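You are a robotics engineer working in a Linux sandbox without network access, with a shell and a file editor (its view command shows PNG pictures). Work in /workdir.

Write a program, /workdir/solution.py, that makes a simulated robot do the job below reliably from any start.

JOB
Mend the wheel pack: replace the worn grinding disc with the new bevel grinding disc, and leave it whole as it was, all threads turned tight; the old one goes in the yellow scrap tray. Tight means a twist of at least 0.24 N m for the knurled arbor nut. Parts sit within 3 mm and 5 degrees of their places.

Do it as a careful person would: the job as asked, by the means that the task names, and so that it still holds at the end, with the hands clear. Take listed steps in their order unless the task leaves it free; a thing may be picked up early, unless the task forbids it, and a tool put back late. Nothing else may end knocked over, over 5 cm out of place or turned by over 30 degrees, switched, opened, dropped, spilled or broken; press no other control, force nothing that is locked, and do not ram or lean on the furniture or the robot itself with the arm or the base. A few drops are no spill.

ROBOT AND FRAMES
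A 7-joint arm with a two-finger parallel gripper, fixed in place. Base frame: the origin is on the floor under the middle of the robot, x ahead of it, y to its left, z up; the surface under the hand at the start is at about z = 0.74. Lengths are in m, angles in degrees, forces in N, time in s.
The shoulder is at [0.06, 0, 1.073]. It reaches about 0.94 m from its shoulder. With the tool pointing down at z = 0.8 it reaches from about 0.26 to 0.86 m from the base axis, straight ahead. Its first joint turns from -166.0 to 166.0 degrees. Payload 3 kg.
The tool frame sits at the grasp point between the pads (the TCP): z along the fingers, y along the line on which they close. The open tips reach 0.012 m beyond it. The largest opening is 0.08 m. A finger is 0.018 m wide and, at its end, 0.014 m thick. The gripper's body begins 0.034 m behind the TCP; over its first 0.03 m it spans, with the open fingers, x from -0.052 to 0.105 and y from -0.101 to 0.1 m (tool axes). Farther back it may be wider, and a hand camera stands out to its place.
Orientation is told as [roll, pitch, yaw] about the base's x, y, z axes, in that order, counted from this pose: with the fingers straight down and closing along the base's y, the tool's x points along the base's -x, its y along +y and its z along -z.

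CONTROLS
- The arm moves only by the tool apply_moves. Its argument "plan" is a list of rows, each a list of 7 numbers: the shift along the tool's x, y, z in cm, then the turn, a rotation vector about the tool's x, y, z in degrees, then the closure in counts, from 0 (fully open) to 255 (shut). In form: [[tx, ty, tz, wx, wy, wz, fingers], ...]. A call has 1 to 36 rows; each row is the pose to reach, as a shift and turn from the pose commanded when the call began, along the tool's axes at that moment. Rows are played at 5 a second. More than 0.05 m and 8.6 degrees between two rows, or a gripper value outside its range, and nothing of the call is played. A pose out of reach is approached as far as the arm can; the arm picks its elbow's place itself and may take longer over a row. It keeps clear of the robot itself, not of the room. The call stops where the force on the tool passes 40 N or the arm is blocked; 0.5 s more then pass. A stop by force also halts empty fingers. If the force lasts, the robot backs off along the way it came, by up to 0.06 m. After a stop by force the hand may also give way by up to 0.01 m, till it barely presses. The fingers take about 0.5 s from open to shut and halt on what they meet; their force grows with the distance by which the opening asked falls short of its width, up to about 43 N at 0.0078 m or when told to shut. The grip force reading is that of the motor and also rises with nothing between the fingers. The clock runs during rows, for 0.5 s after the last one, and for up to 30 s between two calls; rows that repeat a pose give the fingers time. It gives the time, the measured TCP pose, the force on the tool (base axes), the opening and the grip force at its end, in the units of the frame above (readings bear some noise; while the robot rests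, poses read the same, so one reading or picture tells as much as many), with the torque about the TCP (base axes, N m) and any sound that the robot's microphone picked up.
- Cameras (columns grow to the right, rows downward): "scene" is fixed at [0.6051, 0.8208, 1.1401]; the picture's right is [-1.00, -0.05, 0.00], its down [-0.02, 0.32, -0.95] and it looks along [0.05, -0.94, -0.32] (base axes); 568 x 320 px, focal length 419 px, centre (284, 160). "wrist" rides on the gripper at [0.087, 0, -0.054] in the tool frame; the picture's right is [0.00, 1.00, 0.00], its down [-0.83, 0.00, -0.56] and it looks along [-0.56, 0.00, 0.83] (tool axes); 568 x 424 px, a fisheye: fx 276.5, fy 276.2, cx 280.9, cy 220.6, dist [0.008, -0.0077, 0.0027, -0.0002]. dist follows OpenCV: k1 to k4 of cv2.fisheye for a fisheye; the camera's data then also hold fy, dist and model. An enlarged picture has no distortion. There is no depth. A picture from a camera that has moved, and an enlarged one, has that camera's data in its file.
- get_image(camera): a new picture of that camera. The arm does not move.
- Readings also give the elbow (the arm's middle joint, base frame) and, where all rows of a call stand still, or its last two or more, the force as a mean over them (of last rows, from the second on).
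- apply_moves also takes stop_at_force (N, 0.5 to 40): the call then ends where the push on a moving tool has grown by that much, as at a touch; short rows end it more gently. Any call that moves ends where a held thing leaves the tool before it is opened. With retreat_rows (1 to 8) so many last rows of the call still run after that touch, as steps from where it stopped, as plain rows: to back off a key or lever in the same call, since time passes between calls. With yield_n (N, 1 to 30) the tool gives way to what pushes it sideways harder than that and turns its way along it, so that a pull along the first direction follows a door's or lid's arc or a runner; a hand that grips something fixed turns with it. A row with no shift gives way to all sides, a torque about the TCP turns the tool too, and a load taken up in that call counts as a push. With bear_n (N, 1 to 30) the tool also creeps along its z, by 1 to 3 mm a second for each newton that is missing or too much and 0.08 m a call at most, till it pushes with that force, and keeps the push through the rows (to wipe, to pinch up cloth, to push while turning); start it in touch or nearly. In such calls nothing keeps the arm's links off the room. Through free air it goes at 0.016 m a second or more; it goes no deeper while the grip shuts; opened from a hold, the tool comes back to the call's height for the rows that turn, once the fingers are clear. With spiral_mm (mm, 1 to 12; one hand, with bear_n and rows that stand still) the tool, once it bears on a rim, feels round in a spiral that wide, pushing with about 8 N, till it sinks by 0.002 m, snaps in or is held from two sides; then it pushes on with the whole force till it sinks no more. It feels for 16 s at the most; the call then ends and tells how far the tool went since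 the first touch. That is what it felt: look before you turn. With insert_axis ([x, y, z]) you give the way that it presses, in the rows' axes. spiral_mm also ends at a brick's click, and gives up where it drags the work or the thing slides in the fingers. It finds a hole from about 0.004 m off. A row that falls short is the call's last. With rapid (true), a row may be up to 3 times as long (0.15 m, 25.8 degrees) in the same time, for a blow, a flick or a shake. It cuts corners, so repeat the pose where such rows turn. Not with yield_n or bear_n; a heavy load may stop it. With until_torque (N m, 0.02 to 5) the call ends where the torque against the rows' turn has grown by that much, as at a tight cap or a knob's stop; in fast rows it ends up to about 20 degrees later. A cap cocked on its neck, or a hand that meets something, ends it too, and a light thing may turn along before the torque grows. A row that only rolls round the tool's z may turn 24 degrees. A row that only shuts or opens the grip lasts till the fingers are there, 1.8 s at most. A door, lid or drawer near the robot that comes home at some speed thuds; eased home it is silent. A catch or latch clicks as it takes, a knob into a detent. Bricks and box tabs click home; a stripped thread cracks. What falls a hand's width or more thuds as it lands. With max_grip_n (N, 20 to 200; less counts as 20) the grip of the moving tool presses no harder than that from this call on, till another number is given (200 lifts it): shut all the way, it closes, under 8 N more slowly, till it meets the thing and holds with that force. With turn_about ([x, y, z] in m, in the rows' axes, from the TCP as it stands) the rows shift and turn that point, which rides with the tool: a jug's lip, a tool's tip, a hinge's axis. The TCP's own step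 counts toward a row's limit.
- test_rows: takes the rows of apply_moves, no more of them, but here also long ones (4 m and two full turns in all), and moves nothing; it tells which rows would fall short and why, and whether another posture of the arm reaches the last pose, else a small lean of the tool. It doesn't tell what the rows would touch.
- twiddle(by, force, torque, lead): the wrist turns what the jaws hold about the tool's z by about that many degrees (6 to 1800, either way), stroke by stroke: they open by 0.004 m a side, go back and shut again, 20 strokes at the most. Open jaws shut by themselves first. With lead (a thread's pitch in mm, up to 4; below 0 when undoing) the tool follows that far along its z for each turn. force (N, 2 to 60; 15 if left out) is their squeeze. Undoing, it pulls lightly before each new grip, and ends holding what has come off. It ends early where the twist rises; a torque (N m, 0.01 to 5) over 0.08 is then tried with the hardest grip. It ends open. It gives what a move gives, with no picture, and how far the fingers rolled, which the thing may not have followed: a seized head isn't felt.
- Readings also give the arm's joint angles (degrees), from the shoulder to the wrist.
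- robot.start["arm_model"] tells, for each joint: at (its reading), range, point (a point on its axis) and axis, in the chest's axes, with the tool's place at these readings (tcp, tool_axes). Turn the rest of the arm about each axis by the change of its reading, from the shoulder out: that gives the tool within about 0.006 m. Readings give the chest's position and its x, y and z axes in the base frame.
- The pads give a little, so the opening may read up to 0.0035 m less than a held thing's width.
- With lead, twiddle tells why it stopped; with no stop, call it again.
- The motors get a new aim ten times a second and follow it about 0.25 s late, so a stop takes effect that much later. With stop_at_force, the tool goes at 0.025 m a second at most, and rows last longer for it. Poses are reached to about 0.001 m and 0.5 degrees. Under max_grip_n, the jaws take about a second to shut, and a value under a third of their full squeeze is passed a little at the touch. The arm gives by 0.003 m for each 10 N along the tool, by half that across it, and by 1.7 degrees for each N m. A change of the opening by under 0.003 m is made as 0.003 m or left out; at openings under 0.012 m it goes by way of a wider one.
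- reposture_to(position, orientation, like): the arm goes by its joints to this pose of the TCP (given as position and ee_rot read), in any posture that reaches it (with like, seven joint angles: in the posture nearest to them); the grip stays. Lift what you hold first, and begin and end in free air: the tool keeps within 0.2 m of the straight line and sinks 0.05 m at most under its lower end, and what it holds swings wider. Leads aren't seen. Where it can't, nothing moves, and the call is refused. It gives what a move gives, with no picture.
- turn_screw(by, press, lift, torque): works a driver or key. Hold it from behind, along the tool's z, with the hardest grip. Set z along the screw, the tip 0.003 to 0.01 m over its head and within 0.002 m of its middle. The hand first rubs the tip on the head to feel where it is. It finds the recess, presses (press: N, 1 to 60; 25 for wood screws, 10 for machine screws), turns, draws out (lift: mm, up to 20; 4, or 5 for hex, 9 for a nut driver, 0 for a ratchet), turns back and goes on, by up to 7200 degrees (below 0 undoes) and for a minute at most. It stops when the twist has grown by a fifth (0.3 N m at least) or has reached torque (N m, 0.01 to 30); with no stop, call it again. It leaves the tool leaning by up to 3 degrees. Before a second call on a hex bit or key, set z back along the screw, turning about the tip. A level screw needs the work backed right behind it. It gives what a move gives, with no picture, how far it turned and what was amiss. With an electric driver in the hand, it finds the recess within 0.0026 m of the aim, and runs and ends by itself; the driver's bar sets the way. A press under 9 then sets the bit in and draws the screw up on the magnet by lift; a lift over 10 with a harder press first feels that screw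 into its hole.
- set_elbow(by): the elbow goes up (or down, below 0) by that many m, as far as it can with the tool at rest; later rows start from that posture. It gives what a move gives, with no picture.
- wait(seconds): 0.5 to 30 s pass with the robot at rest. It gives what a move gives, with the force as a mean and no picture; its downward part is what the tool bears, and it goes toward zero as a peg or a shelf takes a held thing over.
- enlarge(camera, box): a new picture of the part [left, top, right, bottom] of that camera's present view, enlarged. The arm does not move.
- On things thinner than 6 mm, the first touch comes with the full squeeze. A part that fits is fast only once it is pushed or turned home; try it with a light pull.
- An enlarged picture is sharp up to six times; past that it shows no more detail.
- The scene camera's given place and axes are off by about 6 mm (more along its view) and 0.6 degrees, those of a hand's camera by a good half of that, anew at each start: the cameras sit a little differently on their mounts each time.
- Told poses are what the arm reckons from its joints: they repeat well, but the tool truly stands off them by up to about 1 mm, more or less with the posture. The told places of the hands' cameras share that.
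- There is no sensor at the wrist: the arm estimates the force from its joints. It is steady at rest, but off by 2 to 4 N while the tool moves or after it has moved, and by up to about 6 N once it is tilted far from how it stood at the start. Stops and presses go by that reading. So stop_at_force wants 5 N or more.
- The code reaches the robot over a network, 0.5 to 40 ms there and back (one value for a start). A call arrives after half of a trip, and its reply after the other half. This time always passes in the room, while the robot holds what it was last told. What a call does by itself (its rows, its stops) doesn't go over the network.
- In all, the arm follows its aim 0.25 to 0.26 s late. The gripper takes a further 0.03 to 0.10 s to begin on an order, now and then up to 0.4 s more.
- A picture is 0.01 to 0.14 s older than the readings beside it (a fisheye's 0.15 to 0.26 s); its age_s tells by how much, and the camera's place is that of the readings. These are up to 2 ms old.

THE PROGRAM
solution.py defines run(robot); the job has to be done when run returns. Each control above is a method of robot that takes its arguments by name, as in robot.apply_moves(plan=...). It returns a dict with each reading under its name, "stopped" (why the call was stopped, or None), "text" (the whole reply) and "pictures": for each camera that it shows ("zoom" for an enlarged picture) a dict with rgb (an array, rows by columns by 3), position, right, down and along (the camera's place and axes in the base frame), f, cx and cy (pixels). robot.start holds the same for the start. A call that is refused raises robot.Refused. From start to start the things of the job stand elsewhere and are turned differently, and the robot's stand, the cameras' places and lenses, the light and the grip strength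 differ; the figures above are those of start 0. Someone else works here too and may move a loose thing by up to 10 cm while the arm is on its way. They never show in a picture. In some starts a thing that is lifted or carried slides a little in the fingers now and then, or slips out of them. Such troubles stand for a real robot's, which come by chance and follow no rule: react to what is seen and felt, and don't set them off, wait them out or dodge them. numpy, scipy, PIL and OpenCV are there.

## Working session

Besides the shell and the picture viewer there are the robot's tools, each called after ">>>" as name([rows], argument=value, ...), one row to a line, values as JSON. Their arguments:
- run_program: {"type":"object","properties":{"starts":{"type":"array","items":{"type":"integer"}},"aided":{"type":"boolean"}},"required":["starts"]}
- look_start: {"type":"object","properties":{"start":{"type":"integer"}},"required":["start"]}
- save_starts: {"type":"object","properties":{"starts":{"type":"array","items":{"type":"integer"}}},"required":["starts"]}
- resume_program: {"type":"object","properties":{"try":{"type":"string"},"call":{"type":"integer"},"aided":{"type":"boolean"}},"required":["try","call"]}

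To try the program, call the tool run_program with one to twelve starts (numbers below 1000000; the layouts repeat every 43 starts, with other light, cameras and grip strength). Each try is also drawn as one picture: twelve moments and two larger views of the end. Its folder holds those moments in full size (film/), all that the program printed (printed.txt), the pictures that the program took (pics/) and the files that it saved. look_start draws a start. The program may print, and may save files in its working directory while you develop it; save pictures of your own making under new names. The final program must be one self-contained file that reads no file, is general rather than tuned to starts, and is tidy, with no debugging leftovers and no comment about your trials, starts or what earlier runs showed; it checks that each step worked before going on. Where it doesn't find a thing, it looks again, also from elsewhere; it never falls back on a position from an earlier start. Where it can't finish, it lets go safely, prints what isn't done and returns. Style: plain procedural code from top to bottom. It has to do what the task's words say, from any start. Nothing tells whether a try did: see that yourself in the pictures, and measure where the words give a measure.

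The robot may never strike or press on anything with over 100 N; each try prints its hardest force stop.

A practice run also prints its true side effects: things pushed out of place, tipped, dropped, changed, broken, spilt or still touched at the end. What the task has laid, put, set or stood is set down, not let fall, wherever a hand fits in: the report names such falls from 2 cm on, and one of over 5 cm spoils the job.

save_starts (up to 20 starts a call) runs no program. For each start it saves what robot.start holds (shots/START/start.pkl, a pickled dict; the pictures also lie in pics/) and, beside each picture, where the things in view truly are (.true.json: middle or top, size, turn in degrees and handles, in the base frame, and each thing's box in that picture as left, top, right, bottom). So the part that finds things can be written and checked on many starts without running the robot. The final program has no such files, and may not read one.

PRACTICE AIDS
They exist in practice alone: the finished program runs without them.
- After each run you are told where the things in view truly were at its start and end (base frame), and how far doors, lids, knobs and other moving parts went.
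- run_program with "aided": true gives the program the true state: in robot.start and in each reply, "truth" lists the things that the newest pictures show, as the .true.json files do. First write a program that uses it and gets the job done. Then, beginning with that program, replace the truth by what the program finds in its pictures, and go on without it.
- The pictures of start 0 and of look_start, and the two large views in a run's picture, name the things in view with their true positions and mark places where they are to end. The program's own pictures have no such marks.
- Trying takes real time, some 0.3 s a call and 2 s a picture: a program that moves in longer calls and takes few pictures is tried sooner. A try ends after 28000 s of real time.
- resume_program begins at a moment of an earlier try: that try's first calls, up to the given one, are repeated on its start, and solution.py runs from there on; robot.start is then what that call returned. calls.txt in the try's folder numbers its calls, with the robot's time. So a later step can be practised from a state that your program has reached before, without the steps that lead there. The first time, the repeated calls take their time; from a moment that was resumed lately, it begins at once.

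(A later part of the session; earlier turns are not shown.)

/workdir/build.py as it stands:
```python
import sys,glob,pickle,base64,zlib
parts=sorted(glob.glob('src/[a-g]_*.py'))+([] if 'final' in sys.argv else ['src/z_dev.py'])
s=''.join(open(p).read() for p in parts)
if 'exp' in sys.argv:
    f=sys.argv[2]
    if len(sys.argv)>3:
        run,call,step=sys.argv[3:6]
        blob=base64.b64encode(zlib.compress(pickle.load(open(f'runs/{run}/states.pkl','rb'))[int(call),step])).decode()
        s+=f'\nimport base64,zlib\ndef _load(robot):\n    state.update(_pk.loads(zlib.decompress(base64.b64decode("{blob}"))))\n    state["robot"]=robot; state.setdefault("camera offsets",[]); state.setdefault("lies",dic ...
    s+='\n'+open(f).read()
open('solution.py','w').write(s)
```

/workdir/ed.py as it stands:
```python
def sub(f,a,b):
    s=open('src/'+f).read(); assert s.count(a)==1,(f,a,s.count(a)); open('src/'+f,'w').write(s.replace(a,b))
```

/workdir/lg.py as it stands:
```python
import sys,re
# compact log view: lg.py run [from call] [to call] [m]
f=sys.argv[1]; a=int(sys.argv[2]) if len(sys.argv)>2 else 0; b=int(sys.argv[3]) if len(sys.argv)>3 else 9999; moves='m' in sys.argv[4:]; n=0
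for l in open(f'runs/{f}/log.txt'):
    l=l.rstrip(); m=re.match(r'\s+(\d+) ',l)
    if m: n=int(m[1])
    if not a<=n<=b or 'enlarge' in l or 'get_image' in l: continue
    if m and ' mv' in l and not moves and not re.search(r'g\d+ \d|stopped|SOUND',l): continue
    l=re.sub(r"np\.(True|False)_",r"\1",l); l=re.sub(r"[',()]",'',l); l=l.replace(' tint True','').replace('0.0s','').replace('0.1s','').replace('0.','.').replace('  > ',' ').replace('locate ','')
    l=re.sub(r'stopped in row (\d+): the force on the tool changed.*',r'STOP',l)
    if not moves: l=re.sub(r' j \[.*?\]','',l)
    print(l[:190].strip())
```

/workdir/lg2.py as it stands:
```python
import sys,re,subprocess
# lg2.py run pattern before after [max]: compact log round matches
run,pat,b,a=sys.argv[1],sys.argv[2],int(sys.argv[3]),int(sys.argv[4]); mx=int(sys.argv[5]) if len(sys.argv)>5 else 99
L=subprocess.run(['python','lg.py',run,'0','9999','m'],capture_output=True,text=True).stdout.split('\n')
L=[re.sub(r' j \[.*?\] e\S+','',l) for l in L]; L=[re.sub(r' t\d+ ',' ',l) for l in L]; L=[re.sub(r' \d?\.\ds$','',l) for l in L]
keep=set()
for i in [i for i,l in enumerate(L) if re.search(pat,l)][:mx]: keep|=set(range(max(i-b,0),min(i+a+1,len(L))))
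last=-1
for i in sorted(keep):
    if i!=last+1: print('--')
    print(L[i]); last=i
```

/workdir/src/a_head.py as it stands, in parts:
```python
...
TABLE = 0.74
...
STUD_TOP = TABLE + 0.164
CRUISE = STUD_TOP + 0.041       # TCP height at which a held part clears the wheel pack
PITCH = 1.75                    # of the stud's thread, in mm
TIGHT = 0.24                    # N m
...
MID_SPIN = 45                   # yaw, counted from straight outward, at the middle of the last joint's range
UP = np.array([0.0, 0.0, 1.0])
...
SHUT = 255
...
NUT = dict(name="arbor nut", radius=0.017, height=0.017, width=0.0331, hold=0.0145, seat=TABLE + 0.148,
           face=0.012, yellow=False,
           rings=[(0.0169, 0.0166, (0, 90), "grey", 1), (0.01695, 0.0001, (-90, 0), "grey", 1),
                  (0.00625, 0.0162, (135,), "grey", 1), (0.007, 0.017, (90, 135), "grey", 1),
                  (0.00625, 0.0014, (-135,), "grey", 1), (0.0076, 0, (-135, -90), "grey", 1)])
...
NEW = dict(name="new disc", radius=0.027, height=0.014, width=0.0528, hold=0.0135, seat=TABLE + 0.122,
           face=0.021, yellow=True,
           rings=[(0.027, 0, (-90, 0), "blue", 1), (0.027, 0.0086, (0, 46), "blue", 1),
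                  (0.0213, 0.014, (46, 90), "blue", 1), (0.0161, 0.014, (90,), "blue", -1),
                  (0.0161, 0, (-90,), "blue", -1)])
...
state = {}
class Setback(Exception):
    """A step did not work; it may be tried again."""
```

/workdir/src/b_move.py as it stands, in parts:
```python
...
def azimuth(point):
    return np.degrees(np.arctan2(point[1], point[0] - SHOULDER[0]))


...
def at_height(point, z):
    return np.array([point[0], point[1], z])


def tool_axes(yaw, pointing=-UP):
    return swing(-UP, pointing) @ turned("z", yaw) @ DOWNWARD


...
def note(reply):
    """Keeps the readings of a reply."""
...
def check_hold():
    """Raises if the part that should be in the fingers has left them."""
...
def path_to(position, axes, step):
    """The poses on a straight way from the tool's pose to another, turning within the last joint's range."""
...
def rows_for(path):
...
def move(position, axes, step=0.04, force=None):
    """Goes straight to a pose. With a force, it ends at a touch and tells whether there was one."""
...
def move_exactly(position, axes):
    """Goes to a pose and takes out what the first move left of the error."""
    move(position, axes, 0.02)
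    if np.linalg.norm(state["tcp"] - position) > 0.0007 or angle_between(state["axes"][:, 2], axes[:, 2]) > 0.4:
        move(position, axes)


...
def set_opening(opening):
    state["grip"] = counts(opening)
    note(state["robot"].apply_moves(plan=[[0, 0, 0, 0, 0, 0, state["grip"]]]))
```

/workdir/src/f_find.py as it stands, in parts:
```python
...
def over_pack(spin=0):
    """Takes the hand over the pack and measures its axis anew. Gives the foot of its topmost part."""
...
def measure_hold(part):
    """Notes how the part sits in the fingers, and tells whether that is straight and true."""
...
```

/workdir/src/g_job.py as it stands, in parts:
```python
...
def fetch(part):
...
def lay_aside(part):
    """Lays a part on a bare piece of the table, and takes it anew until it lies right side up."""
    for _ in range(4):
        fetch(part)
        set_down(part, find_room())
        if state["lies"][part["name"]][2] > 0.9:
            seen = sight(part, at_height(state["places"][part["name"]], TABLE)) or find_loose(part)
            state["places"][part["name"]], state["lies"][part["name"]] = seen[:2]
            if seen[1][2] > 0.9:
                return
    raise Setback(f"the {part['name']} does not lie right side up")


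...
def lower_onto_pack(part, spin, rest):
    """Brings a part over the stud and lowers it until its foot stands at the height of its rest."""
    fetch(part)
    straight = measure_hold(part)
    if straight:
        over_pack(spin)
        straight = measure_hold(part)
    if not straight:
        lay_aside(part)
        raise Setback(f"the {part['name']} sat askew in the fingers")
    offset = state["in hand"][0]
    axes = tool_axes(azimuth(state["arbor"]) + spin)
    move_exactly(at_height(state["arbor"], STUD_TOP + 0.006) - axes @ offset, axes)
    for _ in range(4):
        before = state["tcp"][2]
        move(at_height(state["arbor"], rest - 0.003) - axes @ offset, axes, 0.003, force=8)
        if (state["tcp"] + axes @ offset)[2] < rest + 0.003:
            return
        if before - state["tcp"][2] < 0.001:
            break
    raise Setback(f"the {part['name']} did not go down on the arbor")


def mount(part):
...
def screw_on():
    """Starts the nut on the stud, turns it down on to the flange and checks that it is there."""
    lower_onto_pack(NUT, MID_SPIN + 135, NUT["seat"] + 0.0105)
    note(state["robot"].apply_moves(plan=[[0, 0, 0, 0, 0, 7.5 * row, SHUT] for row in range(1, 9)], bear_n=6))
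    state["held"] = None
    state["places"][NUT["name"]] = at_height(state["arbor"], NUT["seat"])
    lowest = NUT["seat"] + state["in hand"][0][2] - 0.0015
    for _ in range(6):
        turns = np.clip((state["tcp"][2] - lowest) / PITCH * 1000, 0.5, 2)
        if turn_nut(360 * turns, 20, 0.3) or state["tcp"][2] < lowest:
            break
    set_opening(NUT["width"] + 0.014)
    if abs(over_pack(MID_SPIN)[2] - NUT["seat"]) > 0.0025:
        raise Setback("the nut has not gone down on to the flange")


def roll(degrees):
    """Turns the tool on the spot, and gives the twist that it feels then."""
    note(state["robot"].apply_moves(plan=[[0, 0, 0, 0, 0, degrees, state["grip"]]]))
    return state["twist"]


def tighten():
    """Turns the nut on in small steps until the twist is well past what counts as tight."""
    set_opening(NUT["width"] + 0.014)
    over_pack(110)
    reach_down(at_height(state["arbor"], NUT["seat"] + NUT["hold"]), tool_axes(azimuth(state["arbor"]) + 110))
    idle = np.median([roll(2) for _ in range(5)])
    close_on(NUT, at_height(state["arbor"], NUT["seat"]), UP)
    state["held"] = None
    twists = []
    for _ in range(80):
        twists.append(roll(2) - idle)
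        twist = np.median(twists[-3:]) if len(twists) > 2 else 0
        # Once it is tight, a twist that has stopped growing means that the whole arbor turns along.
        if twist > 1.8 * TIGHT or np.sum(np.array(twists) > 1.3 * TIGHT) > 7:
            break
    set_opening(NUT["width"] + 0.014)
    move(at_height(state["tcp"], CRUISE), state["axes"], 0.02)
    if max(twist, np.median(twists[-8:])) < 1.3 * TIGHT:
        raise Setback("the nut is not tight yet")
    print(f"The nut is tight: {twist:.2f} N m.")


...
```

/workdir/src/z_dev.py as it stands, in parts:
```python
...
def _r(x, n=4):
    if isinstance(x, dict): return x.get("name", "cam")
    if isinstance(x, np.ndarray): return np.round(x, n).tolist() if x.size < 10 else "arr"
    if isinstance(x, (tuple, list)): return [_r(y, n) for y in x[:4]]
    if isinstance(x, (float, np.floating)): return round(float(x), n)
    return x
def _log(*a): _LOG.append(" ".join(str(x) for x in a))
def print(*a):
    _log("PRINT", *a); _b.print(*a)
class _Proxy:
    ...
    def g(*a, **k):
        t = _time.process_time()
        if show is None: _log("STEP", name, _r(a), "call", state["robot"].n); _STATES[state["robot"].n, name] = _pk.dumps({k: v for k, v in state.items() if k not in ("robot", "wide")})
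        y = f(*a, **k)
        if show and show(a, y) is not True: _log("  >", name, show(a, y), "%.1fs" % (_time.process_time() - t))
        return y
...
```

```bash
cd /workdir && python lg2.py 024_start17 'PRINT Setback' 22 14
```

```text
--
122 mv5 g45  [.4924 .4558 .8185] [-5.4 -7.0 -4.3] F [-.3 .4 .2] Tz -.31 o .066
new disc [.5004 .4478 .7444] tilt 9.3 share 1.00
sight [-.13 .1 .99]
125 mv2 g45  [.4959 .4515 .7823] [-5.1 -7.6 -4.4] F [-.1 .7 .1] Tz -.2 o .066
126 mv7 g45 7 [.4986 .4491 .758] [-5.0 -7.1 -3.8] F [-.3 .9 .1] Tz -.21 o .066
127 mv1 g255  [.4985 .4489 .758] [-5.5 -6.9 -3.8] F [.3 .9 .5] Tz -.26 o .053
128 mv4 g255  [.4922 .4536 .8064] [-5.2 -7.5 -4.3] F [.0 .5 -.9] Tz -.23 o .053
new disc [.4939 .4524 .7935] tilt 1.0 share 1.00
sight [.0 -.1 13.1] [.8 .4]
measure_hold [.0 .0 13.1] [-.0 -.0] True
131 mv5 g255  [.4923 .4532 .9443] [-5.3 -7.5 -4.3] F [.3 -.6 -1.3] Tz -.1 o .053
132 mv11 g255  [.4848 .6733 .9461] [.3 -.3 57.7] F [.4 .1 -.8] Tz -.13 o .053
purple spacer [.4856 .6737 .844] tilt .0 share 1.00
over_pack [.4856 .6737 .844] [.4856 .6737 .74]
new disc [.4852 .6738 .9327] tilt 1.3 share 1.00
sight [-.6 -.1 13.6] [.9 .5]
measure_hold [.0 .0 13.3] [-.0 -.0] True
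137 mv2 g255  [.4859 .6741 .924] [.2 .1 58.1] F [-.3 1.1 -.7] Tz -.15 o .053
138 mv1 g255  [.4858 .6742 .9239] [-.3 .1 57.6] F [-.9 .8 -.4] Tz -.25 o .053
139 mv18 g255 8 [.4857 .6737 .8944] [-.3 .1 57.6] F [-.4 -1.5 .2] Tz -.17 o .053 STOP
140 mv8 g255 8 [.4857 .673 .8883] [.2 .2 57.6] F [-3.2 -5.4 2.1] Tz .01 o .053 STOP
141 mv6 g255 8 [.4855 .6733 .8876] [.2 .2 57.6] F [-3.7 -6.2 2.3] Tz -.06 o .053 STOP
PRINT Setback: the new disc did not go down on the arbor.
STEP back_off [] call 141
142 mv6 g255  [.4854 .6742 .945] [.2 -.3 57.6] F [.0 .6 -.3] Tz -.1 o .053
STEP mount [new disc] call 142
new disc [.4853 .6736 .9319] tilt 4.5 share .98
sight [.6 -.2 13.3] [-4.8 -.1]
measure_hold [.6 -.2 13.1] [-4.8 -.1] False
STEP lay_aside [new disc] call 144
145 mv5 g255  [.3899 .5223 .9444] [-.1 .0 58.1] F [-.3 1.0 -.6] Tz -.24 o .053
new disc [.3898 .5218 .9313] tilt 4.9 share 1.00
sight [.4 -.0 13.1] [-4.9 -.2]
measure_hold [.4 -.0 13.1] [-4.9 -.2] False
150 test_rows every row is in reach
plan_release [.2254 .523 .7541] spin -0 lean 5
151 mv5 g255  [.2257 .5233 .9451] [-.1 -5.0 72.4] F [.9 .6 -1.0] Tz -.02 o .053
152 mv6 g255  [.2251 .523 .794] [.0 -4.7 72.4] F [1.4 .6 .3] Tz .02 o .053
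153 mv1 g255  [.2253 .5228 .7792] [.0 -4.7 72.4] F [1.1 1.2 1.0] Tz -.28 o .053
154 mv15 g255 6 [.2251 .5237 .7538] [-.1 -5.1 72.4] F [.3 1.1 .9] Tz -.03 o .053 STOP
155 mv1 g58  [.2251 .5237 .7538] [-.1 -5.1 72.4] F [.5 1.3 .5] Tz -.04 o .062
156 mv3 g58  [.2236 .5176 .8127] [.0 -4.8 72.4] F [.2 .3 -.1] Tz -.12 o .062
new disc [.2253 .5247 .7404] tilt .8 share 1.00
PRINT Setback: the new disc sat askew in the fingers.
STEP back_off [] call 158
159 mv1 g57  [.2239 .5179 .8131] [.0 -4.9 72.4] F [.3 .0 -.1] Tz -.14 o .062
160 mv14 g57  [.2242 .5176 .9452] [.0 -4.9 72.4] F [.0 1.4 -.8] Tz -.1 o .062
STEP mount [new disc] call 160
STEP pick_up [new disc] call 160
161 mv1 g45  [.2242 .5176 .9452] [.0 -4.9 72.4] F [.0 1.6 -.8] Tz -.09 o .066
162 mv1 g45  [.2256 .5243 .9443] [.3 -.1 72.4] F [.0 .3 -.2] Tz -.12 o .066
likely_spots [[.225 .524 .742] [.305 .604 .742]]
new disc [.2252 .5253 .74] tilt .7 share 1.00
match_sides .161 [[-.0076 .4595] 135.5 .2342]
167 test_rows every row is in reach
plan_grip [.2252 .5252 .7538] spin -0 lean 0
168 mv5 g45  [.2258 .5235 .8135] [-.2 .2 72.9] F [-.3 1.3 1.6] Tz -.07 o .066
new disc [.2255 .5247 .7406] tilt .7 share 1.00
--
new disc [.4854 .6731 .8629] tilt .0 share 1.00
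over_pack [.4854 .6731 .8629] [.4857 .6736 .74]
STEP mount [clamp flange] call 191
STEP pick_up [clamp flange] call 191
192 mv1 g100  [.4861 .6734 .9454] [-.1 -.3 57.5] F [.5 .7 .0] Tz -.13 o .049
193 mv4 g100  [.4563 .5223 .9468] [.2 .1 53.0] F [-.6 1.6 -.4] Tz -.07 o .049
likely_spots [[.462 .517 .742] [.4 .463 .742] [.61 .643 .742] [.48 .681 .742]]
clamp flange [.4559 .524 .7387] tilt .3 share .88
match_sides .161 [[.6265 .3812] 136.5 .7564]
198 test_rows every row is in reach
plan_grip [.4558 .5239 .7524] spin 0 lean 0
199 mv5 g100  [.4556 .5246 .8125] [-.2 -.3 53.0] F [.2 1.5 .7] Tz -.29 o .049
clamp flange [.4557 .5234 .7399] tilt .3 share .96
202 mv2 g100  [.4559 .5243 .7789] [.3 .0 53.0] F [-.3 1.6 1.5] Tz -.12 o .049
203 mv1 g100  [.456 .5229 .7783] [-.2 -.1 53.0] F [.0 1.8 .0] Tz -.16 o .049
204 mv7 g100 7 [.4553 .5228 .7528] [-.2 .0 53.0] F [-.4 1.1 1.4] Tz .01 o .049
205 mv1 g255  [.4553 .5228 .7529] [.2 .0 52.6] F [.2 .3 1.2] Tz -.05 o .0362
206 mv4 g255  [.4558 .5231 .8029] [.1 .5 53.1] F [-1.2 .5 -.6] Tz -.13 o .0362
clamp flange [.4557 .5232 .791] tilt .4 share .89
sight [-.3 .0 13.0] [.2 -.3]
measure_hold [.0 .0 11.8] [-.0 -.0] True
209 mv5 g255  [.4552 .5235 .8763] [.1 .2 53.2] F [-.5 .2 -.6] Tz -.08 o .0 stopped in row 3: the held thing left the tool; the commanded pose is now
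PRINT Setback: the clamp flange slipped out of the fingers.
STEP back_off [] call 209
210 mv1 g226  [.4552 .5234 .8765] [.1 .2 53.2] F [-.5 .1 -.1] Tz -.08 o .01
211 mv7 g226  [.4548 .5233 .9447] [.1 .2 53.2] F [.1 1.3 -.1] Tz -.15 o .01
STEP mount [clamp flange] call 211
STEP pick_up [clamp flange] call 211
212 mv1 g100  [.4549 .5234 .9447] [.1 .2 53.2] F [.2 1.2 -.1] Tz -.18 o .049
likely_spots [[.453 .524 .742] [.399 .464 .742] [.611 .646 .742] [.479 .684 .742]]
clamp flange [.4496 .5294 .7393] tilt .3 share .91
match_sides .161 [[.6274 .3797] 136.5 .7505]
217 test_rows every row is in reach
plan_grip [.4495 .5293 .753] spin -0 lean 0
218 mv1 g100  [.4495 .5296 .9447] [.0 .2 53.6] F [-.4 .3 1.1] Tz .02 o .049
219 mv5 g100  [.4498 .5293 .8134] [.1 -.2 53.7] F [-.1 .6 .7] Tz -.02 o .049
clamp flange [.4497 .5285 .7401] tilt .2 share .96
```

View /workdir/runs/024_start17/film.png

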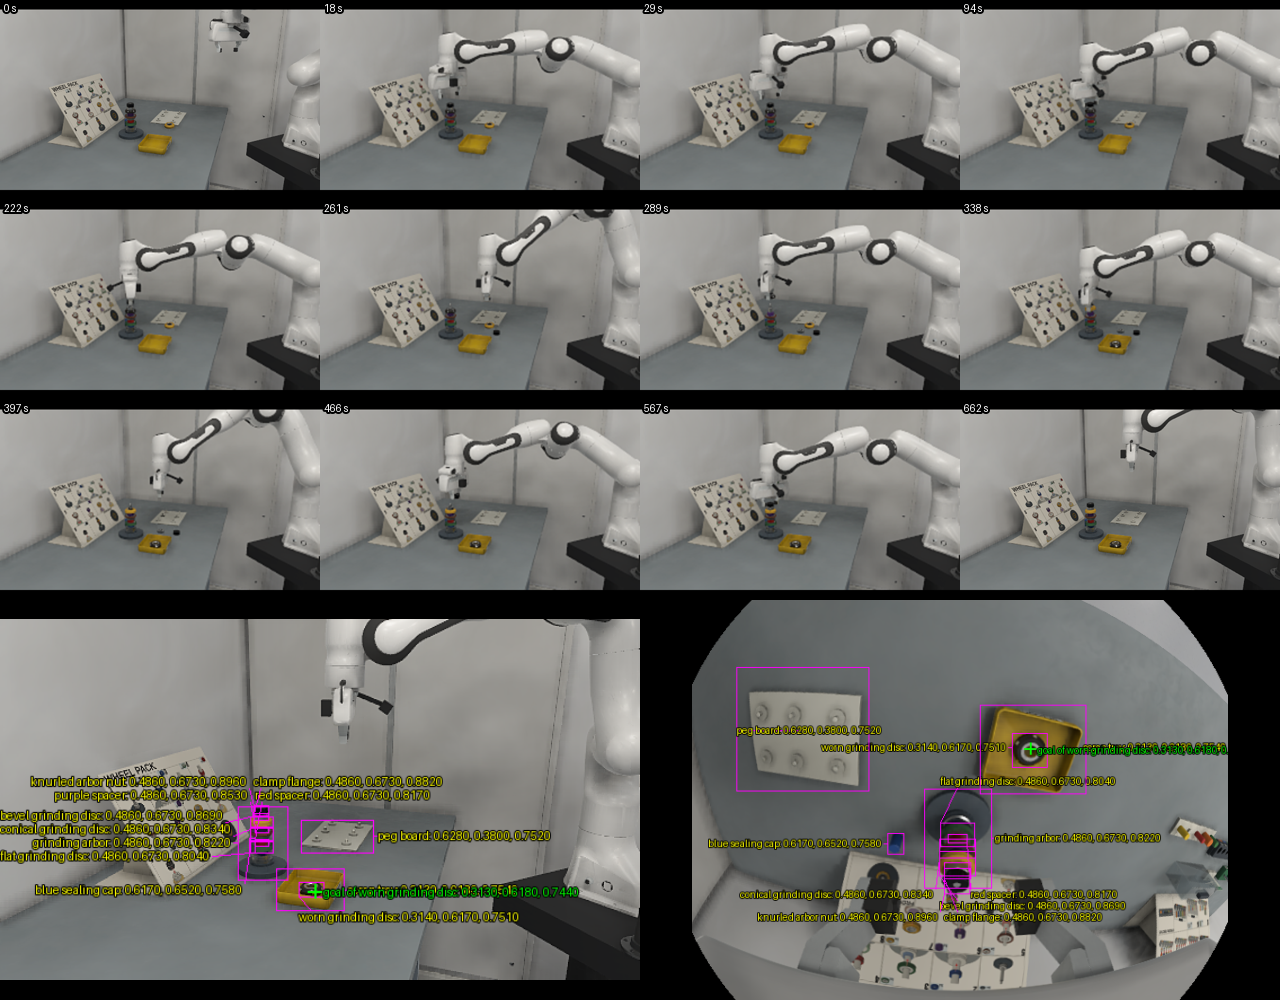

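```bash
cd /workdir && python lg2.py 024_start17 'mv[0-9]+ g255 8' 8 2 | grep -v "tilt" | cut -c1-150; python lg2.py 024_start17 'calibrate' 0 0; python lg.py 024_start17 270 400 m | sed 's/ j \[.*//' | cut -c1-140
```

```text
--
132 mv11 g255  [.4848 .6733 .9461] [.3 -.3 57.7] F [.4 .1 -.8] Tz -.13 o .053
over_pack [.4856 .6737 .844] [.4856 .6737 .74]
sight [-.6 -.1 13.6] [.9 .5]
measure_hold [.0 .0 13.3] [-.0 -.0] True
137 mv2 g255  [.4859 .6741 .924] [.2 .1 58.1] F [-.3 1.1 -.7] Tz -.15 o .053
138 mv1 g255  [.4858 .6742 .9239] [-.3 .1 57.6] F [-.9 .8 -.4] Tz -.25 o .053
139 mv18 g255 8 [.4857 .6737 .8944] [-.3 .1 57.6] F [-.4 -1.5 .2] Tz -.17 o .053 STOP
140 mv8 g255 8 [.4857 .673 .8883] [.2 .2 57.6] F [-3.2 -5.4 2.1] Tz .01 o .053 STOP
141 mv6 g255 8 [.4855 .6733 .8876] [.2 .2 57.6] F [-3.7 -6.2 2.3] Tz -.06 o .053 STOP
PRINT Setback: the new disc did not go down on the arbor.
STEP back_off [] call 141
--
179 mv8 g255  [.4856 .6741 .9451] [.0 -.2 58.0] F [-.8 .6 -1.5] Tz -.25 o .053
over_pack [.4857 .6736 .8437] [.4856 .6735 .74]
sight [.1 -.0 13.0] [.5 -.3]
measure_hold [.0 .0 13.2] [-.0 -.0] True
184 mv2 g255  [.4857 .6734 .9241] [-.2 .2 57.5] F [-.9 .2 .2] Tz -.13 o .053
185 mv1 g255  [.4858 .6732 .9238] [-.2 .2 57.5] F [-1.2 .0 -.1] Tz -.18 o .053
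186 mv18 g255 8 [.486 .6735 .8754] [.2 -.3 57.9] F [-.7 -1.7 6.0] Tz -.07 o .053
187 mv1 g58  [.4859 .6735 .8754] [.3 -.2 58.0] F [.0 .7 1.2] Tz -.11 o .062
188 mv3 g58  [.4847 .6739 .9408] [.4 -.2 58.0] F [1.0 .8 -.2] Tz -.12 o .062
--
229 mv4 g255  [.4853 .6734 .9451] [.1 -.1 57.9] F [-.7 .0 -.7] Tz -.03 o .0355
over_pack [.4851 .6732 .8629] [.4854 .6737 .74]
sight [.0 .0 13.3] [.2 -.4]
measure_hold [.0 .0 13.4] [-.0 -.0] True
234 mv2 g255  [.4851 .6731 .9241] [.1 -.2 57.9] F [-.1 .3 .5] Tz -.16 o .0355
235 mv1 g255  [.4859 .6742 .9238] [.0 .3 57.4] F [.1 .7 .7] Tz -.2 o .0355
236 mv13 g255 8 [.4856 .6735 .8893] [.1 -.4 57.9] F [-1.0 -1.0 5.5] Tz .01 o .0355
237 mv1 g113  [.4857 .6735 .8894] [.1 -.2 57.9] F [-.1 1.6 1.5] Tz .04 o .0445
238 mv2 g113  [.4851 .6739 .9417] [.1 -.3 57.9] F [-1.4 .6 -.2] Tz .02 o .0445
--
260 mv22 g255  [.4745 .6487 .9448] [-.2 -.1 -144.8] F [-.2 .0 -.6] Tz -.04 o .0325
261 mv3 g255  [.486 .6741 .945] [.1 .1 -121.9] F [-.1 .5 -.7] Tz -.05 o .0325
over_pack [.4858 .6732 .8762] [.4857 .6731 .74]
sight [-.1 -.1 13.8] [.4 -.5]
measure_hold [.0 .0 13.9] [-.0 -.0] True
266 mv2 g255  [.486 .6728 .9244] [.1 .0 -122.0] F [-.4 .3 .3] Tz -.21 o .0325
267 mv6 g255 8 [.4854 .6727 .9124] [.0 -.1 -122.5] F [.1 .9 1.1] Tz -.1 o .0325 STOP
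268 mv8 g255  [.4853 .6729 .9121] [.0 -.1 177.6] F [-.1 1.3 6.1] Tz .03 o .0325
269 twiddle {by: 720 force: 20 lead: 1.75 torque: .3} [.4858 .6729 .9095] [.1 .3 -3.0] F [.0 1.1 .5] o .0508 72.0 None
--
calibrate [-.7 .5 -1.3 -.1 .1 .1] [.4854 .6731 .74]
270 t522 mv22 g98  [.4865 .6725 .9092] [.1 .2 156.6] F [-.7 1.5 -.4] Tz -.16 o .0508
271 t524 mv5 g98  [.4862 .6728 .9097] [.0 -.2 -167.4] F [-.2 1.1 .0] Tz .02 o .0508
272 t567 twiddle {by: 720 force: 20 lead: 1.75 torque: .3} [.4852 .6728 .9067] [.2 -.2 11.8] F [.2 .3 .3] o .0517
273 t572 mv22 g98  [.4858 .6731 .9066] [-.1 .1 171.3] F [-.2 1.6 .2] Tz -.11 o .0488
274 t573 mv3 g98  [.4857 .6731 .9066] [-.1 .1 -167.4] F [-.6 1.1 .5] Tz .07 o .0488
275 t625 twiddle {by: 720 force: 20 lead: 1.75 torque: .3} [.4855 .6726 .9032] [.0 -.4 6.0] F [-.3 .4 .3] o .0522
276 t626 mv1 g104  [.4855 .6726 .9032] [.0 -.4 6.0] F [-.2 .8 .2] Tz -.11 o .0473
277 t627 mv2 g104  [.4858 .6725 .9444] [.0 -.3 6.0] F [.6 1.7 -.3] Tz -.01 o .0473
278 t629 mv6 g104  [.4862 .6728 .9455] [.2 .0 102.7] F [.1 1.0 -.2] Tz -.11 o .0473
arbor nut [.4858 .6728 .888] tilt .0 share 1.00
over_pack [.4858 .6728 .888] [.4858 .6728 .74]
STEP tighten [] call 280
281 t631 mv1 g104  [.4862 .6729 .9455] [.2 .1 102.6] F [.0 1.2 -.4] Tz -.1 o .0473
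282 t633 mv9 g104  [.4858 .6726 .9447] [-.1 .2 167.7] F [-.5 .7 -.4] Tz -.03 o .0473
arbor nut [.4864 .6727 .8888] tilt .0 share .91
over_pack [.4864 .6727 .8888] [.4858 .6728 .74]
285 t635 mv1 g104  [.4858 .6735 .9276] [-.1 .2 167.5] F [.1 .9 -.6] Tz -.15 o .0473
286 t637 mv7 g104 7 [.4854 .6729 .9031] [-.2 -.1 167.9] F [-.4 1.9 -.4] Tz -.07 o .0473
287 t638 mv1 g104  [.4852 .673 .9028] [-.1 -.1 165.9] F [.3 1.5 .2] Tz .08 o .0473
288 t638 mv1 g104  [.4852 .6729 .9028] [-.1 -.1 164.1] F [.3 1.0 .1] Tz -.08 o .0473
289 t639 mv1 g104  [.4853 .6728 .9027] [-.1 -.1 161.9] F [1.0 2.2 .2] Tz -.09 o .0473
290 t640 mv1 g104  [.4853 .6728 .9027] [-.1 -.1 159.9] F [.6 1.4 1.0] Tz -.02 o .0473
291 t641 mv1 g104  [.4853 .6728 .9027] [-.1 -.1 158.1] F [.1 .9 1.4] Tz -.09 o .0473
292 t642 mv1 g255  [.4853 .6728 .9027] [-.1 -.1 158.0] F [.8 2.5 1.3] Tz -.17 o .033
293 t643 mv1 g255  [.4852 .6729 .9027] [.0 -.1 156.0] F [.3 .8 1.2] Tz .07 o .0328
294 t644 mv1 g255  [.4851 .6729 .9027] [.0 -.1 154.5] F [-.6 -2.8 3.3] Tz .25 o .0328
295 t644 mv1 g255  [.4852 .6729 .9027] [.0 -.2 152.8] F [2.1 5.1 1.1] Tz .43 o .0325
296 t645 mv1 g255  [.4854 .6728 .9027] [.0 -.2 15.7] F [2.7 5.3 .6] Tz .11 o .0328
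297 t646 mv1 g255  [.4856 .6726 .9027] [.0 -.2 148.8] F [3.3 5.5 .6] Tz .01 o .0328
298 t646 mv1 g255  [.4857 .6726 .9026] [.1 -.2 146.7] F [-.3 -.7 1.8] Tz .49 o .0328
299 t647 mv1 g255  [.4857 .6725 .9026] [.0 -.2 144.7] F [5.3 4.1 .2] Tz .41 o .0328
300 t648 mv1 g104  [.4857 .6725 .9026] [.0 -.2 144.6] F [1.1 1.0 .2] Tz .0 o .0478
301 t650 mv3 g104  [.4854 .6726 .9452] [.0 -.2 144.1] F [1.0 .7 -1.1] Tz -.04 o .0478
PRINT The nut is tight: .49 N m.
STEP check_result [] call 301
302 t653 mv12 g104  [.4857 .6735 .9448] [-.2 .1 57.6] F [.6 .0 .1] Tz -.01 o .0478
arbor nut [.4865 .6728 .8876] tilt .0 share .98
over_pack [.4865 .6728 .8876] [.4863 .6726 .74]
305 t656 mv5 g104  [.3059 .5991 .9806] [.1 -.4 67.3] F [2.1 .9 -1.0] Tz .02 o .0478
match_sides .12 [[.3141 .6174] 138.0 .8517] .4s
match_sides .12 [[.3155 .6189] 138.0 .8277]
308 t658 mv2 g104  [.3151 .6182 .9457] [.1 .0 67.8] F [.0 .9 .9] Tz -.08 o .0478
likely_spots [[.315 .618 .742] [.487 .67 .742] [.599 .722 .742] [.613 .646 .742]]
worn disc [.3143 .6181 .7446] tilt .5 share .96
313 t662 mv5 g104  [.3786 .5037 1.0799] [-.3 .0 57.7] F [.2 1.8 -.1] Tz -.1 o .0478
PRINT The wheel pack is mended.
```

```bash
cd /workdir && grep STEP runs/016_start0/log.txt; cat xl.sh; cat x2.py | head -40
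```

```text
STEP survey [] call 0
STEP lay_aside ['arbor nut'] call 25
STEP take_off ['arbor nut'] call 25
STEP lay_aside ['clamp flange'] call 61
STEP take_off ['clamp flange'] call 61
STEP scrap ['worn disc'] call 84
STEP take_off ['worn disc'] call 84
STEP mount ['new disc'] call 108
STEP pick_up ['new disc'] call 108
STEP mount ['clamp flange'] call 138
STEP pick_up ['clamp flange'] call 138
STEP screw_on [] call 167
STEP pick_up ['arbor nut'] call 167
STEP tighten [] call 205
STEP check_result [] call 224
grep -v "enlarge\|get_image\|> sight\|test_rows\|^ *File\|\^\^\|mv[12] \|SNAP\|match_s" runs/$1/log.txt | sed 's/ Tz [^ ]*//; s/stopped in.*/STOP/; s/,//g; s/0\././g; s/^ *//' | awk '/PUT|plan_|repost|PRINT/||/ [67] \[/' | cut -c1-140
def snap(part,foot,axis,tag):
    mid=foot+axis*part["height"]/2
    cam=close_view(mid,part["radius"]+.024,tag!="hand")
    _log("SNAP",part["name"],"|",tag,"|",_r(foot),"|",_r(axis),"|",state["opening"])
def blind_pick(part,foot,axis,lean):
    set_opening(part["width"]+.013)
    look_from(foot); wide_view(); snap(part,foot,axis,"top")
    if abs(axis[2])<.6:
        h=np.degrees(np.arctan2(axis[1],axis[0]))
        for sp in (0,60,150):
            if sp: look_from(foot,spin=sp); wide_view(); snap(part,foot,axis,"top")
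        tcp,axes=plan_grip(part,*((foot,axis) if lean<0 else (foot+part["height"]*axis,-axis)))
    else:
        f,a=(foot,axis) if axis[2]>0 else (foot+part["height"]*axis,-axis)
        if axis[2]<0:
            travel(at_height(f,.815),tool_axes(azimuth(f))); snap(part,foot,axis,"near")
        tcp,axes=plan_grip(part,f+part["height"]*a,-a)
    travel(tcp-.06*axes[:,2],axes); snap(part,foot,axis,"pre")
    reach_down(tcp,axes); close_on(part)
    state["in hand"]=((foot-state["tcp"])@state["axes"],axis@state["axes"])
    move(tcp-.05*axes[:,2],axes,.015); snap(part,state["tcp"]+state["axes"]@state["in hand"][0],state["axes"]@state["in hand"][1],"hand")
def blind_put(part,spot,down):
    o,a=state["in hand"]; keep=(o,a)
    if down: state["in hand"]=(o+part["height"]*a,-a)
    tcp,axes=plan_release(part,[(0,spot)]); state["in hand"]=keep
    travel(tcp+.04*UP,axes); move_exactly(tcp+.025*UP,axes); move(tcp-.004*UP,axes,.002,force=6)
    foot,axis=state["tcp"]+state["axes"]@o,state["axes"]@a
    release(part); move(state["tcp"]-.06*axes[:,2],axes,.02); state["last"]=axes
    mid=foot+axis*part["height"]/2; _log("PUT",_r(mid),_r(axis))
    axis=unit(at_height(axis,0)) if abs(axis[2])<.5 else np.sign(axis[2])*UP
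    mid[2]=TABLE+(part["radius"] if axis[2]==0 else part["height"]/2)
    return mid-axis*part["height"]/2,axis
def _run(robot):
    _load(robot)
    spot=polar(.42,35,TABLE)
    for part in (NUT,NEW,FLANGE,WORN):
        if part in (NEW,WORN):
            fetch(part); measure_hold(part); foot,axis=blind_put(part,spot,False)
        else: foot,axis=find_loose(part)
        look_from(foot); wide_view(); foot=sight(part,foot)[0]; foot=at_height(foot,TABLE); axis=UP
```

```bash
cd /workdir && cat > x3.py <<'E'
def _run(robot):
    _load(robot)
    part=NEW
    fetch(part); measure_hold(part); over_pack(); 
    axes=tool_axes(azimuth(state["arbor"]))
    def rep(tag,y):
        _log("PUT",tag,_r((state["tcp"]-at_height(state["arbor"],part["seat"]+.0135))@(axes*(1,1,-1))*1000,1),"F",_r(np.array(y["ft_force"])@(axes*(1,1,-1)),1),"rot",_r(np.degrees(state["axes"][:2,2]),1),(y["stopped"] or "")[:60])
    for err in ((1.3,0),(-1.3,0),(0,1.5),(2,0),(-1.6,-1.6)):
      for how in "ABC":
        e=axes@(err[0]/1000,err[1]/1000,0)
        _log("PUT","=====",err,how)
        move_exactly(at_height(state["arbor"],STUD_TOP+.006+.0135)+e,axes)
        y=note(robot.wait(seconds=.5)); idle=np.array(y["ft_force"]); rep("top",y)
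        tgt=at_height(state["arbor"],part["seat"]+.0135-.003)+e
        for k in range(5):
            path=path_to(tgt,axes,.003); plan=rows_for(path); state["aim"]=tgt
            if how=="A": y=note(robot.apply_moves(plan=plan,stop_at_force=8))
            if how=="B": y=note(robot.apply_moves(plan=plan,stop_at_force=10,yield_n=3))
            if how=="C":
                if k==0: y=note(robot.apply_moves(plan=plan,stop_at_force=8))
                else: y=note(robot.apply_moves(plan=[[0,0,0,0,0,0,255]]*5,bear_n=8,spiral_mm=2))
            rep(how+str(k),y)
            if state["tcp"][2]<part["seat"]+.0135+.002: break
            tgt=at_height(state["tcp"]+.00015*(np.array(y["ft_force"])-idle),tgt[2])
        ok=state["tcp"][2]<part["seat"]+.0135+.002
        move(at_height(state["tcp"],.93),axes,.01); state["in hand"]=(.0135*UP,-UP); measure_hold(part); _log("PUT hold",_r(state["in hand"][0]*1000,1),_r(np.degrees(state["in hand"][1][:2]),1))
        move_exactly(at_height(state["arbor"],.925),axes)
        for k in range(4):
            move(at_height(state["arbor"],part["seat"]+.0135-.001),axes,.004,force=12)
            if state["tcp"][2]<part["seat"]+.0155: break
        set_opening(.062); move_exactly(at_height(state["arbor"],part["seat"]+.0135),axes); set_opening(0)
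        move(at_height(state["arbor"],.93),axes,.01)
E
python build.py exp x3.py 016_start0 108 mount && python -c "import solution" && echo ok
```

```text
ok
```

>>> resume_program(try="016_start0", call=108)

```text
start 0: the program ran to its end; ended at 617 s after 240 calls; force stops 0; side effects: pack bevel is still touched; picture: runs/025_start0/film.png
truly, at the start (base frame, m): grinding arbor middle [0.619, 0.014, 0.822], turned -79.0 degrees; blue spacer middle [0.619, 0.014, 0.792], turned -79.0 degrees; flat grinding disc middle [0.619, 0.014, 0.804], turned -79.0 degrees; red spacer middle [0.619, 0.014, 0.817], turned -79.0 degrees; conical grinding disc middle [0.619, 0.014, 0.834], turned -79.0 degrees; purple spacer middle [0.619, 0.014, 0.853], turned -79.0 degrees; bevel grinding disc middle [0.755, -0.247, 0.759], turned 98.0 degrees; clamp flange middle [0.619, 0.014, 0.882], turned -79.0 degrees; knurled arbor nut middle [0.619, 0.014, 0.896], turned -79.0 degrees; worn grinding disc middle [0.619, 0.014, 0.869], turned -79.0 degrees; yellow scrap tray top [0.613, 0.195, 0.744], turned -117.0 degrees
truly, at the end (base frame, m): grinding arbor middle [0.619, 0.014, 0.822], turned -79.0 degrees; blue spacer middle [0.619, 0.014, 0.792], turned -79.0 degrees; flat grinding disc middle [0.619, 0.014, 0.804], turned -79.0 degrees; red spacer middle [0.619, 0.014, 0.817], turned -79.0 degrees; conical grinding disc middle [0.619, 0.014, 0.834], turned -79.0 degrees; purple spacer middle [0.619, 0.014, 0.853], turned -79.0 degrees; bevel grinding disc middle [0.619, 0.014, 0.923], turned 123.0 degrees; clamp flange middle [0.419, -0.087, 0.746], turned -94.0 degrees; knurled arbor nut middle [0.448, 0.014, 0.748], turned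 -37.0 degrees; worn grinding disc middle [0.612, 0.193, 0.751], turned -71.0 degrees; yellow scrap tray top [0.613, 0.195, 0.744], turned -117.0 degrees; scrap tray middle [0.613, 0.195, 0.754], turned -117.0 degrees; blue sealing cap middle [0.847, -0.025, 0.758], turned -100.0 degrees; peg board middle [0.737, -0.248, 0.752], turned -115.0 degrees; leaflet middle [1.001, 0.099, 0.873], turned -95.0 degrees
sim time 616.9 calls 348
```

```bash
cd /workdir && grep PUT runs/025_start0/log.txt | grep -v " top " | sed 's/PUT //; s/,//g; s/stopped in row [0-9]*: the force.*/STOP/' | cut -c1-130
```

```text
===== (1.3 0) A
A0 [0.1 -0.3 0.5] F [0.3 1.1 -0.5] rot [0.2 -0.1] STOP
hold [0.0 0.0 12.8] [-0.0 -0.0]
===== (1.3 0) B
B0 [-0.4 -0.5 -0.5] F [2.1 0.9 5.0] rot [0.3 -0.1] 
hold [0.0 0.0 12.7] [-0.0 -0.0]
===== (1.3 0) C
C0 [0.1 -0.4 -0.4] F [-1.6 -1.0 2.9] rot [0.2 0.0] 
hold [0.0 0.0 12.4] [-0.0 -0.0]
===== (-1.3 0) A
A0 [-0.9 -0.2 18.4] F [-1.1 -0.7 -1.7] rot [-0.1 -0.0] STOP
A1 [-0.1 -0.4 10.9] F [2.8 0.3 -0.3] rot [-0.1 -0.0] STOP
A2 [-0.1 -0.3 9.9] F [2.7 -0.1 -0.6] rot [-0.1 -0.0] STOP
A3 [-0.2 -0.5 9.1] F [2.8 -0.1 0.6] rot [-0.1 -0.0] STOP
A4 [-0.3 -0.2 -0.1] F [5.0 0.6 5.3] rot [0.2 -0.1] 
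hold [0.0 0.0 12.4] [-0.0 -0.0]
===== (-1.3 0) B
B0 [-0.6 -0.5 0.3] F [4.0 0.4 6.6] rot [0.4 -0.1] 
hold [0.0 0.0 13.2] [-0.0 -0.0]
===== (-1.3 0) C
C0 [-1.7 0.2 19.1] F [-0.8 0.7 -0.6] rot [-0.3 -0.1] STOP
C1 [0.1 -0.5 12.6] F [-1.2 0.5 -0.7] rot [0.5 -0.1] stopped in row 5: it sank and bears again or is held from t
C2 [0.3 -0.5 -0.3] F [0.5 0.5 -0.1] rot [0.6 -0.2] stopped in row 5: it sank and bears again or is held from t
hold [0.0 0.0 12.4] [-0.0 -0.0]
===== (0 1.5) A
A0 [-0.1 0.0 -0.3] F [0.6 -2.0 1.9] rot [0.0 -0.2] STOP
hold [0.0 0.0 12.3] [-0.0 -0.0]
===== (0 1.5) B
B0 [-0.4 -0.2 0.6] F [-0.6 -0.9 -0.1] rot [-0.0 0.3] STOP
hold [0.0 0.0 12.8] [-0.0 -0.0]
===== (0 1.5) C
C0 [-0.1 0.5 19.8] F [-1.0 -1.4 -1.4] rot [-0.1 -0.2] STOP
C1 [-0.3 -0.1 0.1] F [-0.6 0.9 -1.1] rot [-0.2 0.1] stopped in row 5: it sank and bears again or is held from t
hold [0.0 0.0 12.0] [-0.0 -0.0]
===== (2 0) A
A0 [0.5 -0.2 -0.3] F [-3.3 0.2 0.7] rot [0.3 0.1] STOP
hold [0.0 0.0 12.0] [-0.0 -0.0]
===== (2 0) B
B0 [0.9 -0.8 -0.3] F [-1.2 0.8 3.7] rot [1.6 0.7] 
hold [0.0 0.0 12.0] [-0.0 -0.0]
===== (2 0) C
C0 [0.5 -0.3 0.2] F [-1.6 0.7 -1.0] rot [0.3 0.2] STOP
hold [0.0 0.0 13.1] [-0.0 -0.0]
===== (-1.6 -1.6) A
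A0 [-2.0 -1.1 20.5] F [0.9 2.3 1.2] rot [-0.1 -0.0] STOP
A1 [-1.7 -1.2 20.2] F [0.9 2.3 1.0] rot [-0.1 -0.0] STOP
A2 [-1.3 -1.0 19.7] F [1.2 2.4 0.9] rot [-0.1 -0.0] STOP
A3 [-1.2 -0.9 19.5] F [2.0 2.3 1.6] rot [-0.1 -0.0] STOP
A4 [-2.4 -0.9 20.7] F [2.8 2.2 1.8] rot [-0.1 -0.0] STOP
hold [0.0 0.0 12.7] [-0.0 -0.0]
===== (-1.6 -1.6) B
B0 [-1.1 -0.6 19.7] F [0.4 1.7 -1.9] rot [-0.1 -0.0] STOP
B1 [-0.7 -0.2 0.9] F [1.1 0.6 0.5] rot [-0.2 -0.0] STOP
hold [0.0 0.0 13.0] [-0.0 -0.0]
===== (-1.6 -1.6) C
C0 [-1.3 -1.1 20.1] F [-0.4 -0.5 -0.1] rot [0.0 0.0] STOP
C1 [-0.1 -0.8 0.1] F [-0.5 -0.3 -0.3] rot [0.6 0.0] stopped in row 5: it sank and bears again or is held from t
hold [0.0 0.0 12.4] [-0.0 -0.0]
```

```bash
cd /workdir && python - <<'E'
import glob,re
for f in sorted(glob.glob('runs/01[67]_*/log.txt'))+['runs/024_start17/log.txt']:
    L=open(f).read().split('\n'); on=False; out=[]
    for l in L:
        if l.startswith('STEP'): 
            if on: print(f[5:-8],' '.join(out))
            on='tighten' in l; out=[]
        m=re.search(r' mv1 g(\d+) .* Tz (\S+) o (\S+)',l)
        if on and m: out.append(('%d'%(100*float(m[2])))+('' if m[1]=='255' else 'o'))
E
```

```text
016_start0 -12o -13o -9o -11o -9o -9o -9o -9o -19 3 27 40 39 -7o
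017_start1 -12o -14o -7o -3o 0o -12o -10o -8 -2 3 4 0 4 2 6 7 5 -1 7 7 -6 -1 -4 2 0 -8 -7 -1 -4 6 9 7 10 8 2 -1 2 4 5 0 -8 -7 -9 -12 -3 -7 -6 -9 -13 -3 6 7 8 15 11 7 6 2 -6 6 12 16 17 18 14 15 10 7 11 9 6 3 4 4 14 9 8 7 5 1 -1 -3 7 11 6 2 4 -2 -3o
017_start1 4o -7o 8o 30o 27o 28o 22o 15o 12 7 5 5 4 10 5 5 -8 -5 -5 1 12 8 2 0 1 -2 4 7 8 4 7 7 8 10 4 1 2 2 11 12 14 6 2 8 -3 -1 1 2 5 10 15 17 15 13 10 14 8 6 3 10 -1 13 9 15 15 14 6 11 9 12 17 10 15 11 6 6 3 4 1 9 6 6 0 2 -2 -7 -6 2 4 -1o
017_start1 -4o 7o 14o 15o 18o 7o 11o 18o 19 4 2 -3 3 -4 -5 3 3 11 0 -3 -2 2 6 16 4 -2 2 -6 -11 0 -3 3 0 0 -3 2 0 3 9 12 14 17 6 10 18 31 35 28 17 18 17 24 22 15 11 0 3 2 2 6 10 15 15 13 20 17 11 3 -4 0 -3 2 -1 -9 -10 3 -4 -4 -8 4 11 11 11 13 15 13 9 11 4 2o
017_start1 -9o -15o 1o 0o -1o -8o -2o -11o -15o -12 -9 -6 2 -5 -1 9 3 1 9 7 5 0 4 0 -5 -4 -5 -11 -5 0 9 9 6 8 1 4 5 8 5 3 7 1 -2 2 6 6 10 14 7 16 19 20 18 17 15 9 13 20 14 8 -2 -3 1 3 -4 0 -4 6 10 11 7 8 6 3 2 7 8 13 7 12 16 25 20 17 18 18 20 16 12 11 12o
017_start15 8o 9o 7o 7o 6o 2o 4o -9 9 31 50 54 1o
017_start2 -18o -6o 5o 6o 7o -20o -23o 6o 3 20 34 30 23 27 21 14 31 27 15 -8 12 -5 27 50 51 -5o
017_start28 8o -1o 6o 0o -5o 1o -2o 0 24 32 14 47 36 31 22 38 26 3 23 16 11 3 -3 36 20 65 50 1o
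017_start41 -9o -8o -10o -17o -5o -13o -10o -9 25 19 31 28 28 33 43 54 -5o
017_start42 -17o -6o -1o 3o 8o -1o 1o -4 35 21 30 27 21 28 13 10 -5 4 15 26 37 54 56 -8o
024_start17 -10o -15o 8o -8o -9o -2o -9o -17 7 25 43 11 1 49 41 0o
```

```bash
cd /workdir && python - <<'E'
from ed import sub
sub('g_job.py','''    for _ in range(4):
        before = state["tcp"][2]
        move(at_height(state["arbor"], rest - 0.003) - axes @ offset, axes, 0.003, force=8)
        if (state["tcp"] + axes @ offset)[2] < rest + 0.003:
            return
        if before - state["tcp"][2] < 0.001:
            break
    raise Setback(f"the {part['name']} did not go down on the arbor")
''','''    move(at_height(state["arbor"], rest - 0.003) - axes @ offset, axes, 0.003, force=8)
    for _ in range(4):
        if state["tcp"][2] - offset[2] > rest + 0.002:
            note(state["robot"].apply_moves(plan=[[0, 0, 0, 0, 0, 0, SHUT]] * 5, bear_n=8, spiral_mm=2))
            check_hold()
    if state["tcp"][2] - offset[2] > rest + 0.003:
        raise Setback(f"the {part['name']} did not go down on the arbor")
''')
sub('g_job.py','''    twists = []
    for _ in range(80):
        twists.append(roll(2) - idle)
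        twist = np.median(twists[-3:]) if len(twists) > 2 else 0
        # Once it is tight, a twist that has stopped growing means that the whole arbor turns along.
        if twist > 1.8 * TIGHT or np.sum(np.array(twists) > 1.3 * TIGHT) > 7:
            break
    set_opening(NUT["width"] + 0.014)
    move(at_height(state["tcp"], CRUISE), state["axes"], 0.02)
    if max(twist, np.median(twists[-8:])) < 1.3 * TIGHT:
        raise Setback("the nut is not tight yet")
    print(f"The nut is tight: {twist:.2f} N m.")
''','''    twists = [0.0]
    for _ in range(80):
        twists.append(roll(2) - idle)
        # Once it is tight, a twist that has stopped growing means that the whole arbor turns along.
        stalled = np.sum(np.array(twists) > 1.3 * TIGHT) > 7
        if min(twists[-2:]) > 1.7 * TIGHT or stalled and twists[-1] > 1.5 * TIGHT:
            break
    # The reading is steady while the arm rests, so its drop on letting go is the true twist.
    loaded = state["twist"]
    set_opening(NUT["width"] + 0.014)
    twist = loaded - state["twist"]
    move(at_height(state["tcp"], CRUISE), state["axes"], 0.02)
    if twist < 1.25 * TIGHT:
        raise Setback("the nut is not tight yet")
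    print(f"The nut is tight: {twist:.2f} N m.")
''')
sub('g_job.py','''    lower_onto_pack(NUT, MID_SPIN + 135, NUT["seat"] + 0.0105)
    note(state["robot"].apply_moves(plan=[[0, 0, 0, 0, 0, 7.5 * row, SHUT] for row in range(1, 9)], bear_n=6))
    state["held"] = None
    state["places"][NUT["name"]] = at_height(state["arbor"], NUT["seat"])
    lowest = NUT["seat"] + state["in hand"][0][2] - 0.0015
''','''    lower_onto_pack(NUT, MID_SPIN + 135, THREAD_START)
    note(state["robot"].apply_moves(plan=[[0, 0, 0, 0, 0, 7.5 * row, SHUT] for row in range(1, 9)], bear_n=6))
    offset = state["in hand"][0]
    if state["tcp"][2] - offset[2] < THREAD_START - 0.007:
        state["in hand"] = (offset - NUT["height"] * UP, UP)
        raise Setback("the nut slides past its thread, so it is upside down")
    state["held"] = None
    state["places"][NUT["name"]] = at_height(state["arbor"], NUT["seat"])
    lowest = NUT["seat"] + offset[2] - 0.0015
''')
sub('a_head.py','''CRUISE = STUD_TOP''','''THREAD_START = TABLE + 0.1585   # height of the nut's foot where its thread takes
CRUISE = STUD_TOP''')
E
cat ed.py; for r in 017_start1 017_start6; do echo == $r; python lg2.py $r 'left the tool' 6 0 | cut -c1-110; done; grep -c "askew" runs/017*/log.txt
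```

```text
def sub(f,a,b):
    s=open('src/'+f).read(); assert s.count(a)==1,(f,a,s.count(a)); open('src/'+f,'w').write(s.replace(a,b))
== 017_start1
--
41 mv3 g100  [.5409 .6019 .9143] [-.1 .0 6.2] F [-.2 .5 -1.1] Tz .03 o .0476
42 twiddle {by: -720 force: 30 lead: -1.75 torque: 1.0} [.541 .6019 .9198] [.1 -.2 -103.6] F [.0 -.1 -2.5] o .
43 mv1 g255  [.541 .6019 .9194] [.1 -.2 -103.6] F [-.1 -.5 -2.4] Tz .05 o .0326
44 mv2 g255 12 [.5411 .602 .9268] [.1 -.2 -103.6] F [-.7 .0 -1.8] Tz .06 o .0326
45 mv1 g255  [.5407 .6018 .9451] [.1 -.2 -103.6] F [.1 .1 -2.2] Tz .04 o .0326
46 mv22 g255  [.463 .5034 1.0039] [.0 .0 95.8] F [-.2 .3 -1.6] Tz -.19 o .0326
47 mv6 g255  [.443 .4785 1.0189] [.0 .0 53.8] F [1.3 1.8 -1.4] Tz -.06 o .0 stopped in row 6: the held thing l
--
56 mv5 g109  [.4493 .4856 .8156] [.0 -.2 51.5] F [.3 .1 -1.3] Tz -.06 o .046
arbor nut [.4486 .4849 .7404] tilt .8 share .96
59 mv2 g109  [.4484 .4858 .7794] [.1 .0 51.0] F [-.3 .7 .1] Tz .09 o .046
60 mv7 g109 7 [.4486 .4859 .7547] [.0 -.1 51.5] F [.1 .1 .6] Tz .14 o .046
61 mv1 g255  [.4485 .4859 .7546] [.1 -.1 51.5] F [-.1 -.4 .3] Tz .14 o .0334
62 mv4 g255  [.4496 .4847 .8055] [.0 .2 51.0] F [.0 .6 -3.3] Tz .08 o .0334
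63 mv5 g255  [.4492 .4849 .8927] [.0 -.1 51.2] F [1.1 1.2 -1.6] Tz -.03 o .0 stopped in row 4: the held thing 
== 017_start6
--
152 mv1 g255  [.3416 .4406 .7532] [.2 .2 57.3] F [-.2 -.4 2.4] Tz .03 o .0353
153 mv4 g255  [.3415 .4407 .8033] [.2 .2 57.3] F [.3 .5 1.0] Tz -.21 o .035
clamp flange [.3409 .4414 .785] tilt .2 share .90
sight [-.2 .8 18.1] [.1 -.0]
measure_hold [.0 .0 18.1] [-.0 -.0] True
156 mv5 g255  [.3408 .4406 .9457] [.2 .2 57.3] F [-.1 -1.3 1.5] Tz -.12 o .0356
157 mv6 g255  [.3493 .4445 .945] [-.2 .0 56.8] F [1.2 -1.4 1.1] Tz -.09 o .0 stopped in row 1: the held thing 
runs/017_start1/log.txt:0
runs/017_start15/log.txt:1
runs/017_start17/log.txt:1
runs/017_start2/log.txt:0
runs/017_start28/log.txt:1
runs/017_start41/log.txt:1
runs/017_start42/log.txt:0
runs/017_start6/log.txt:1
```

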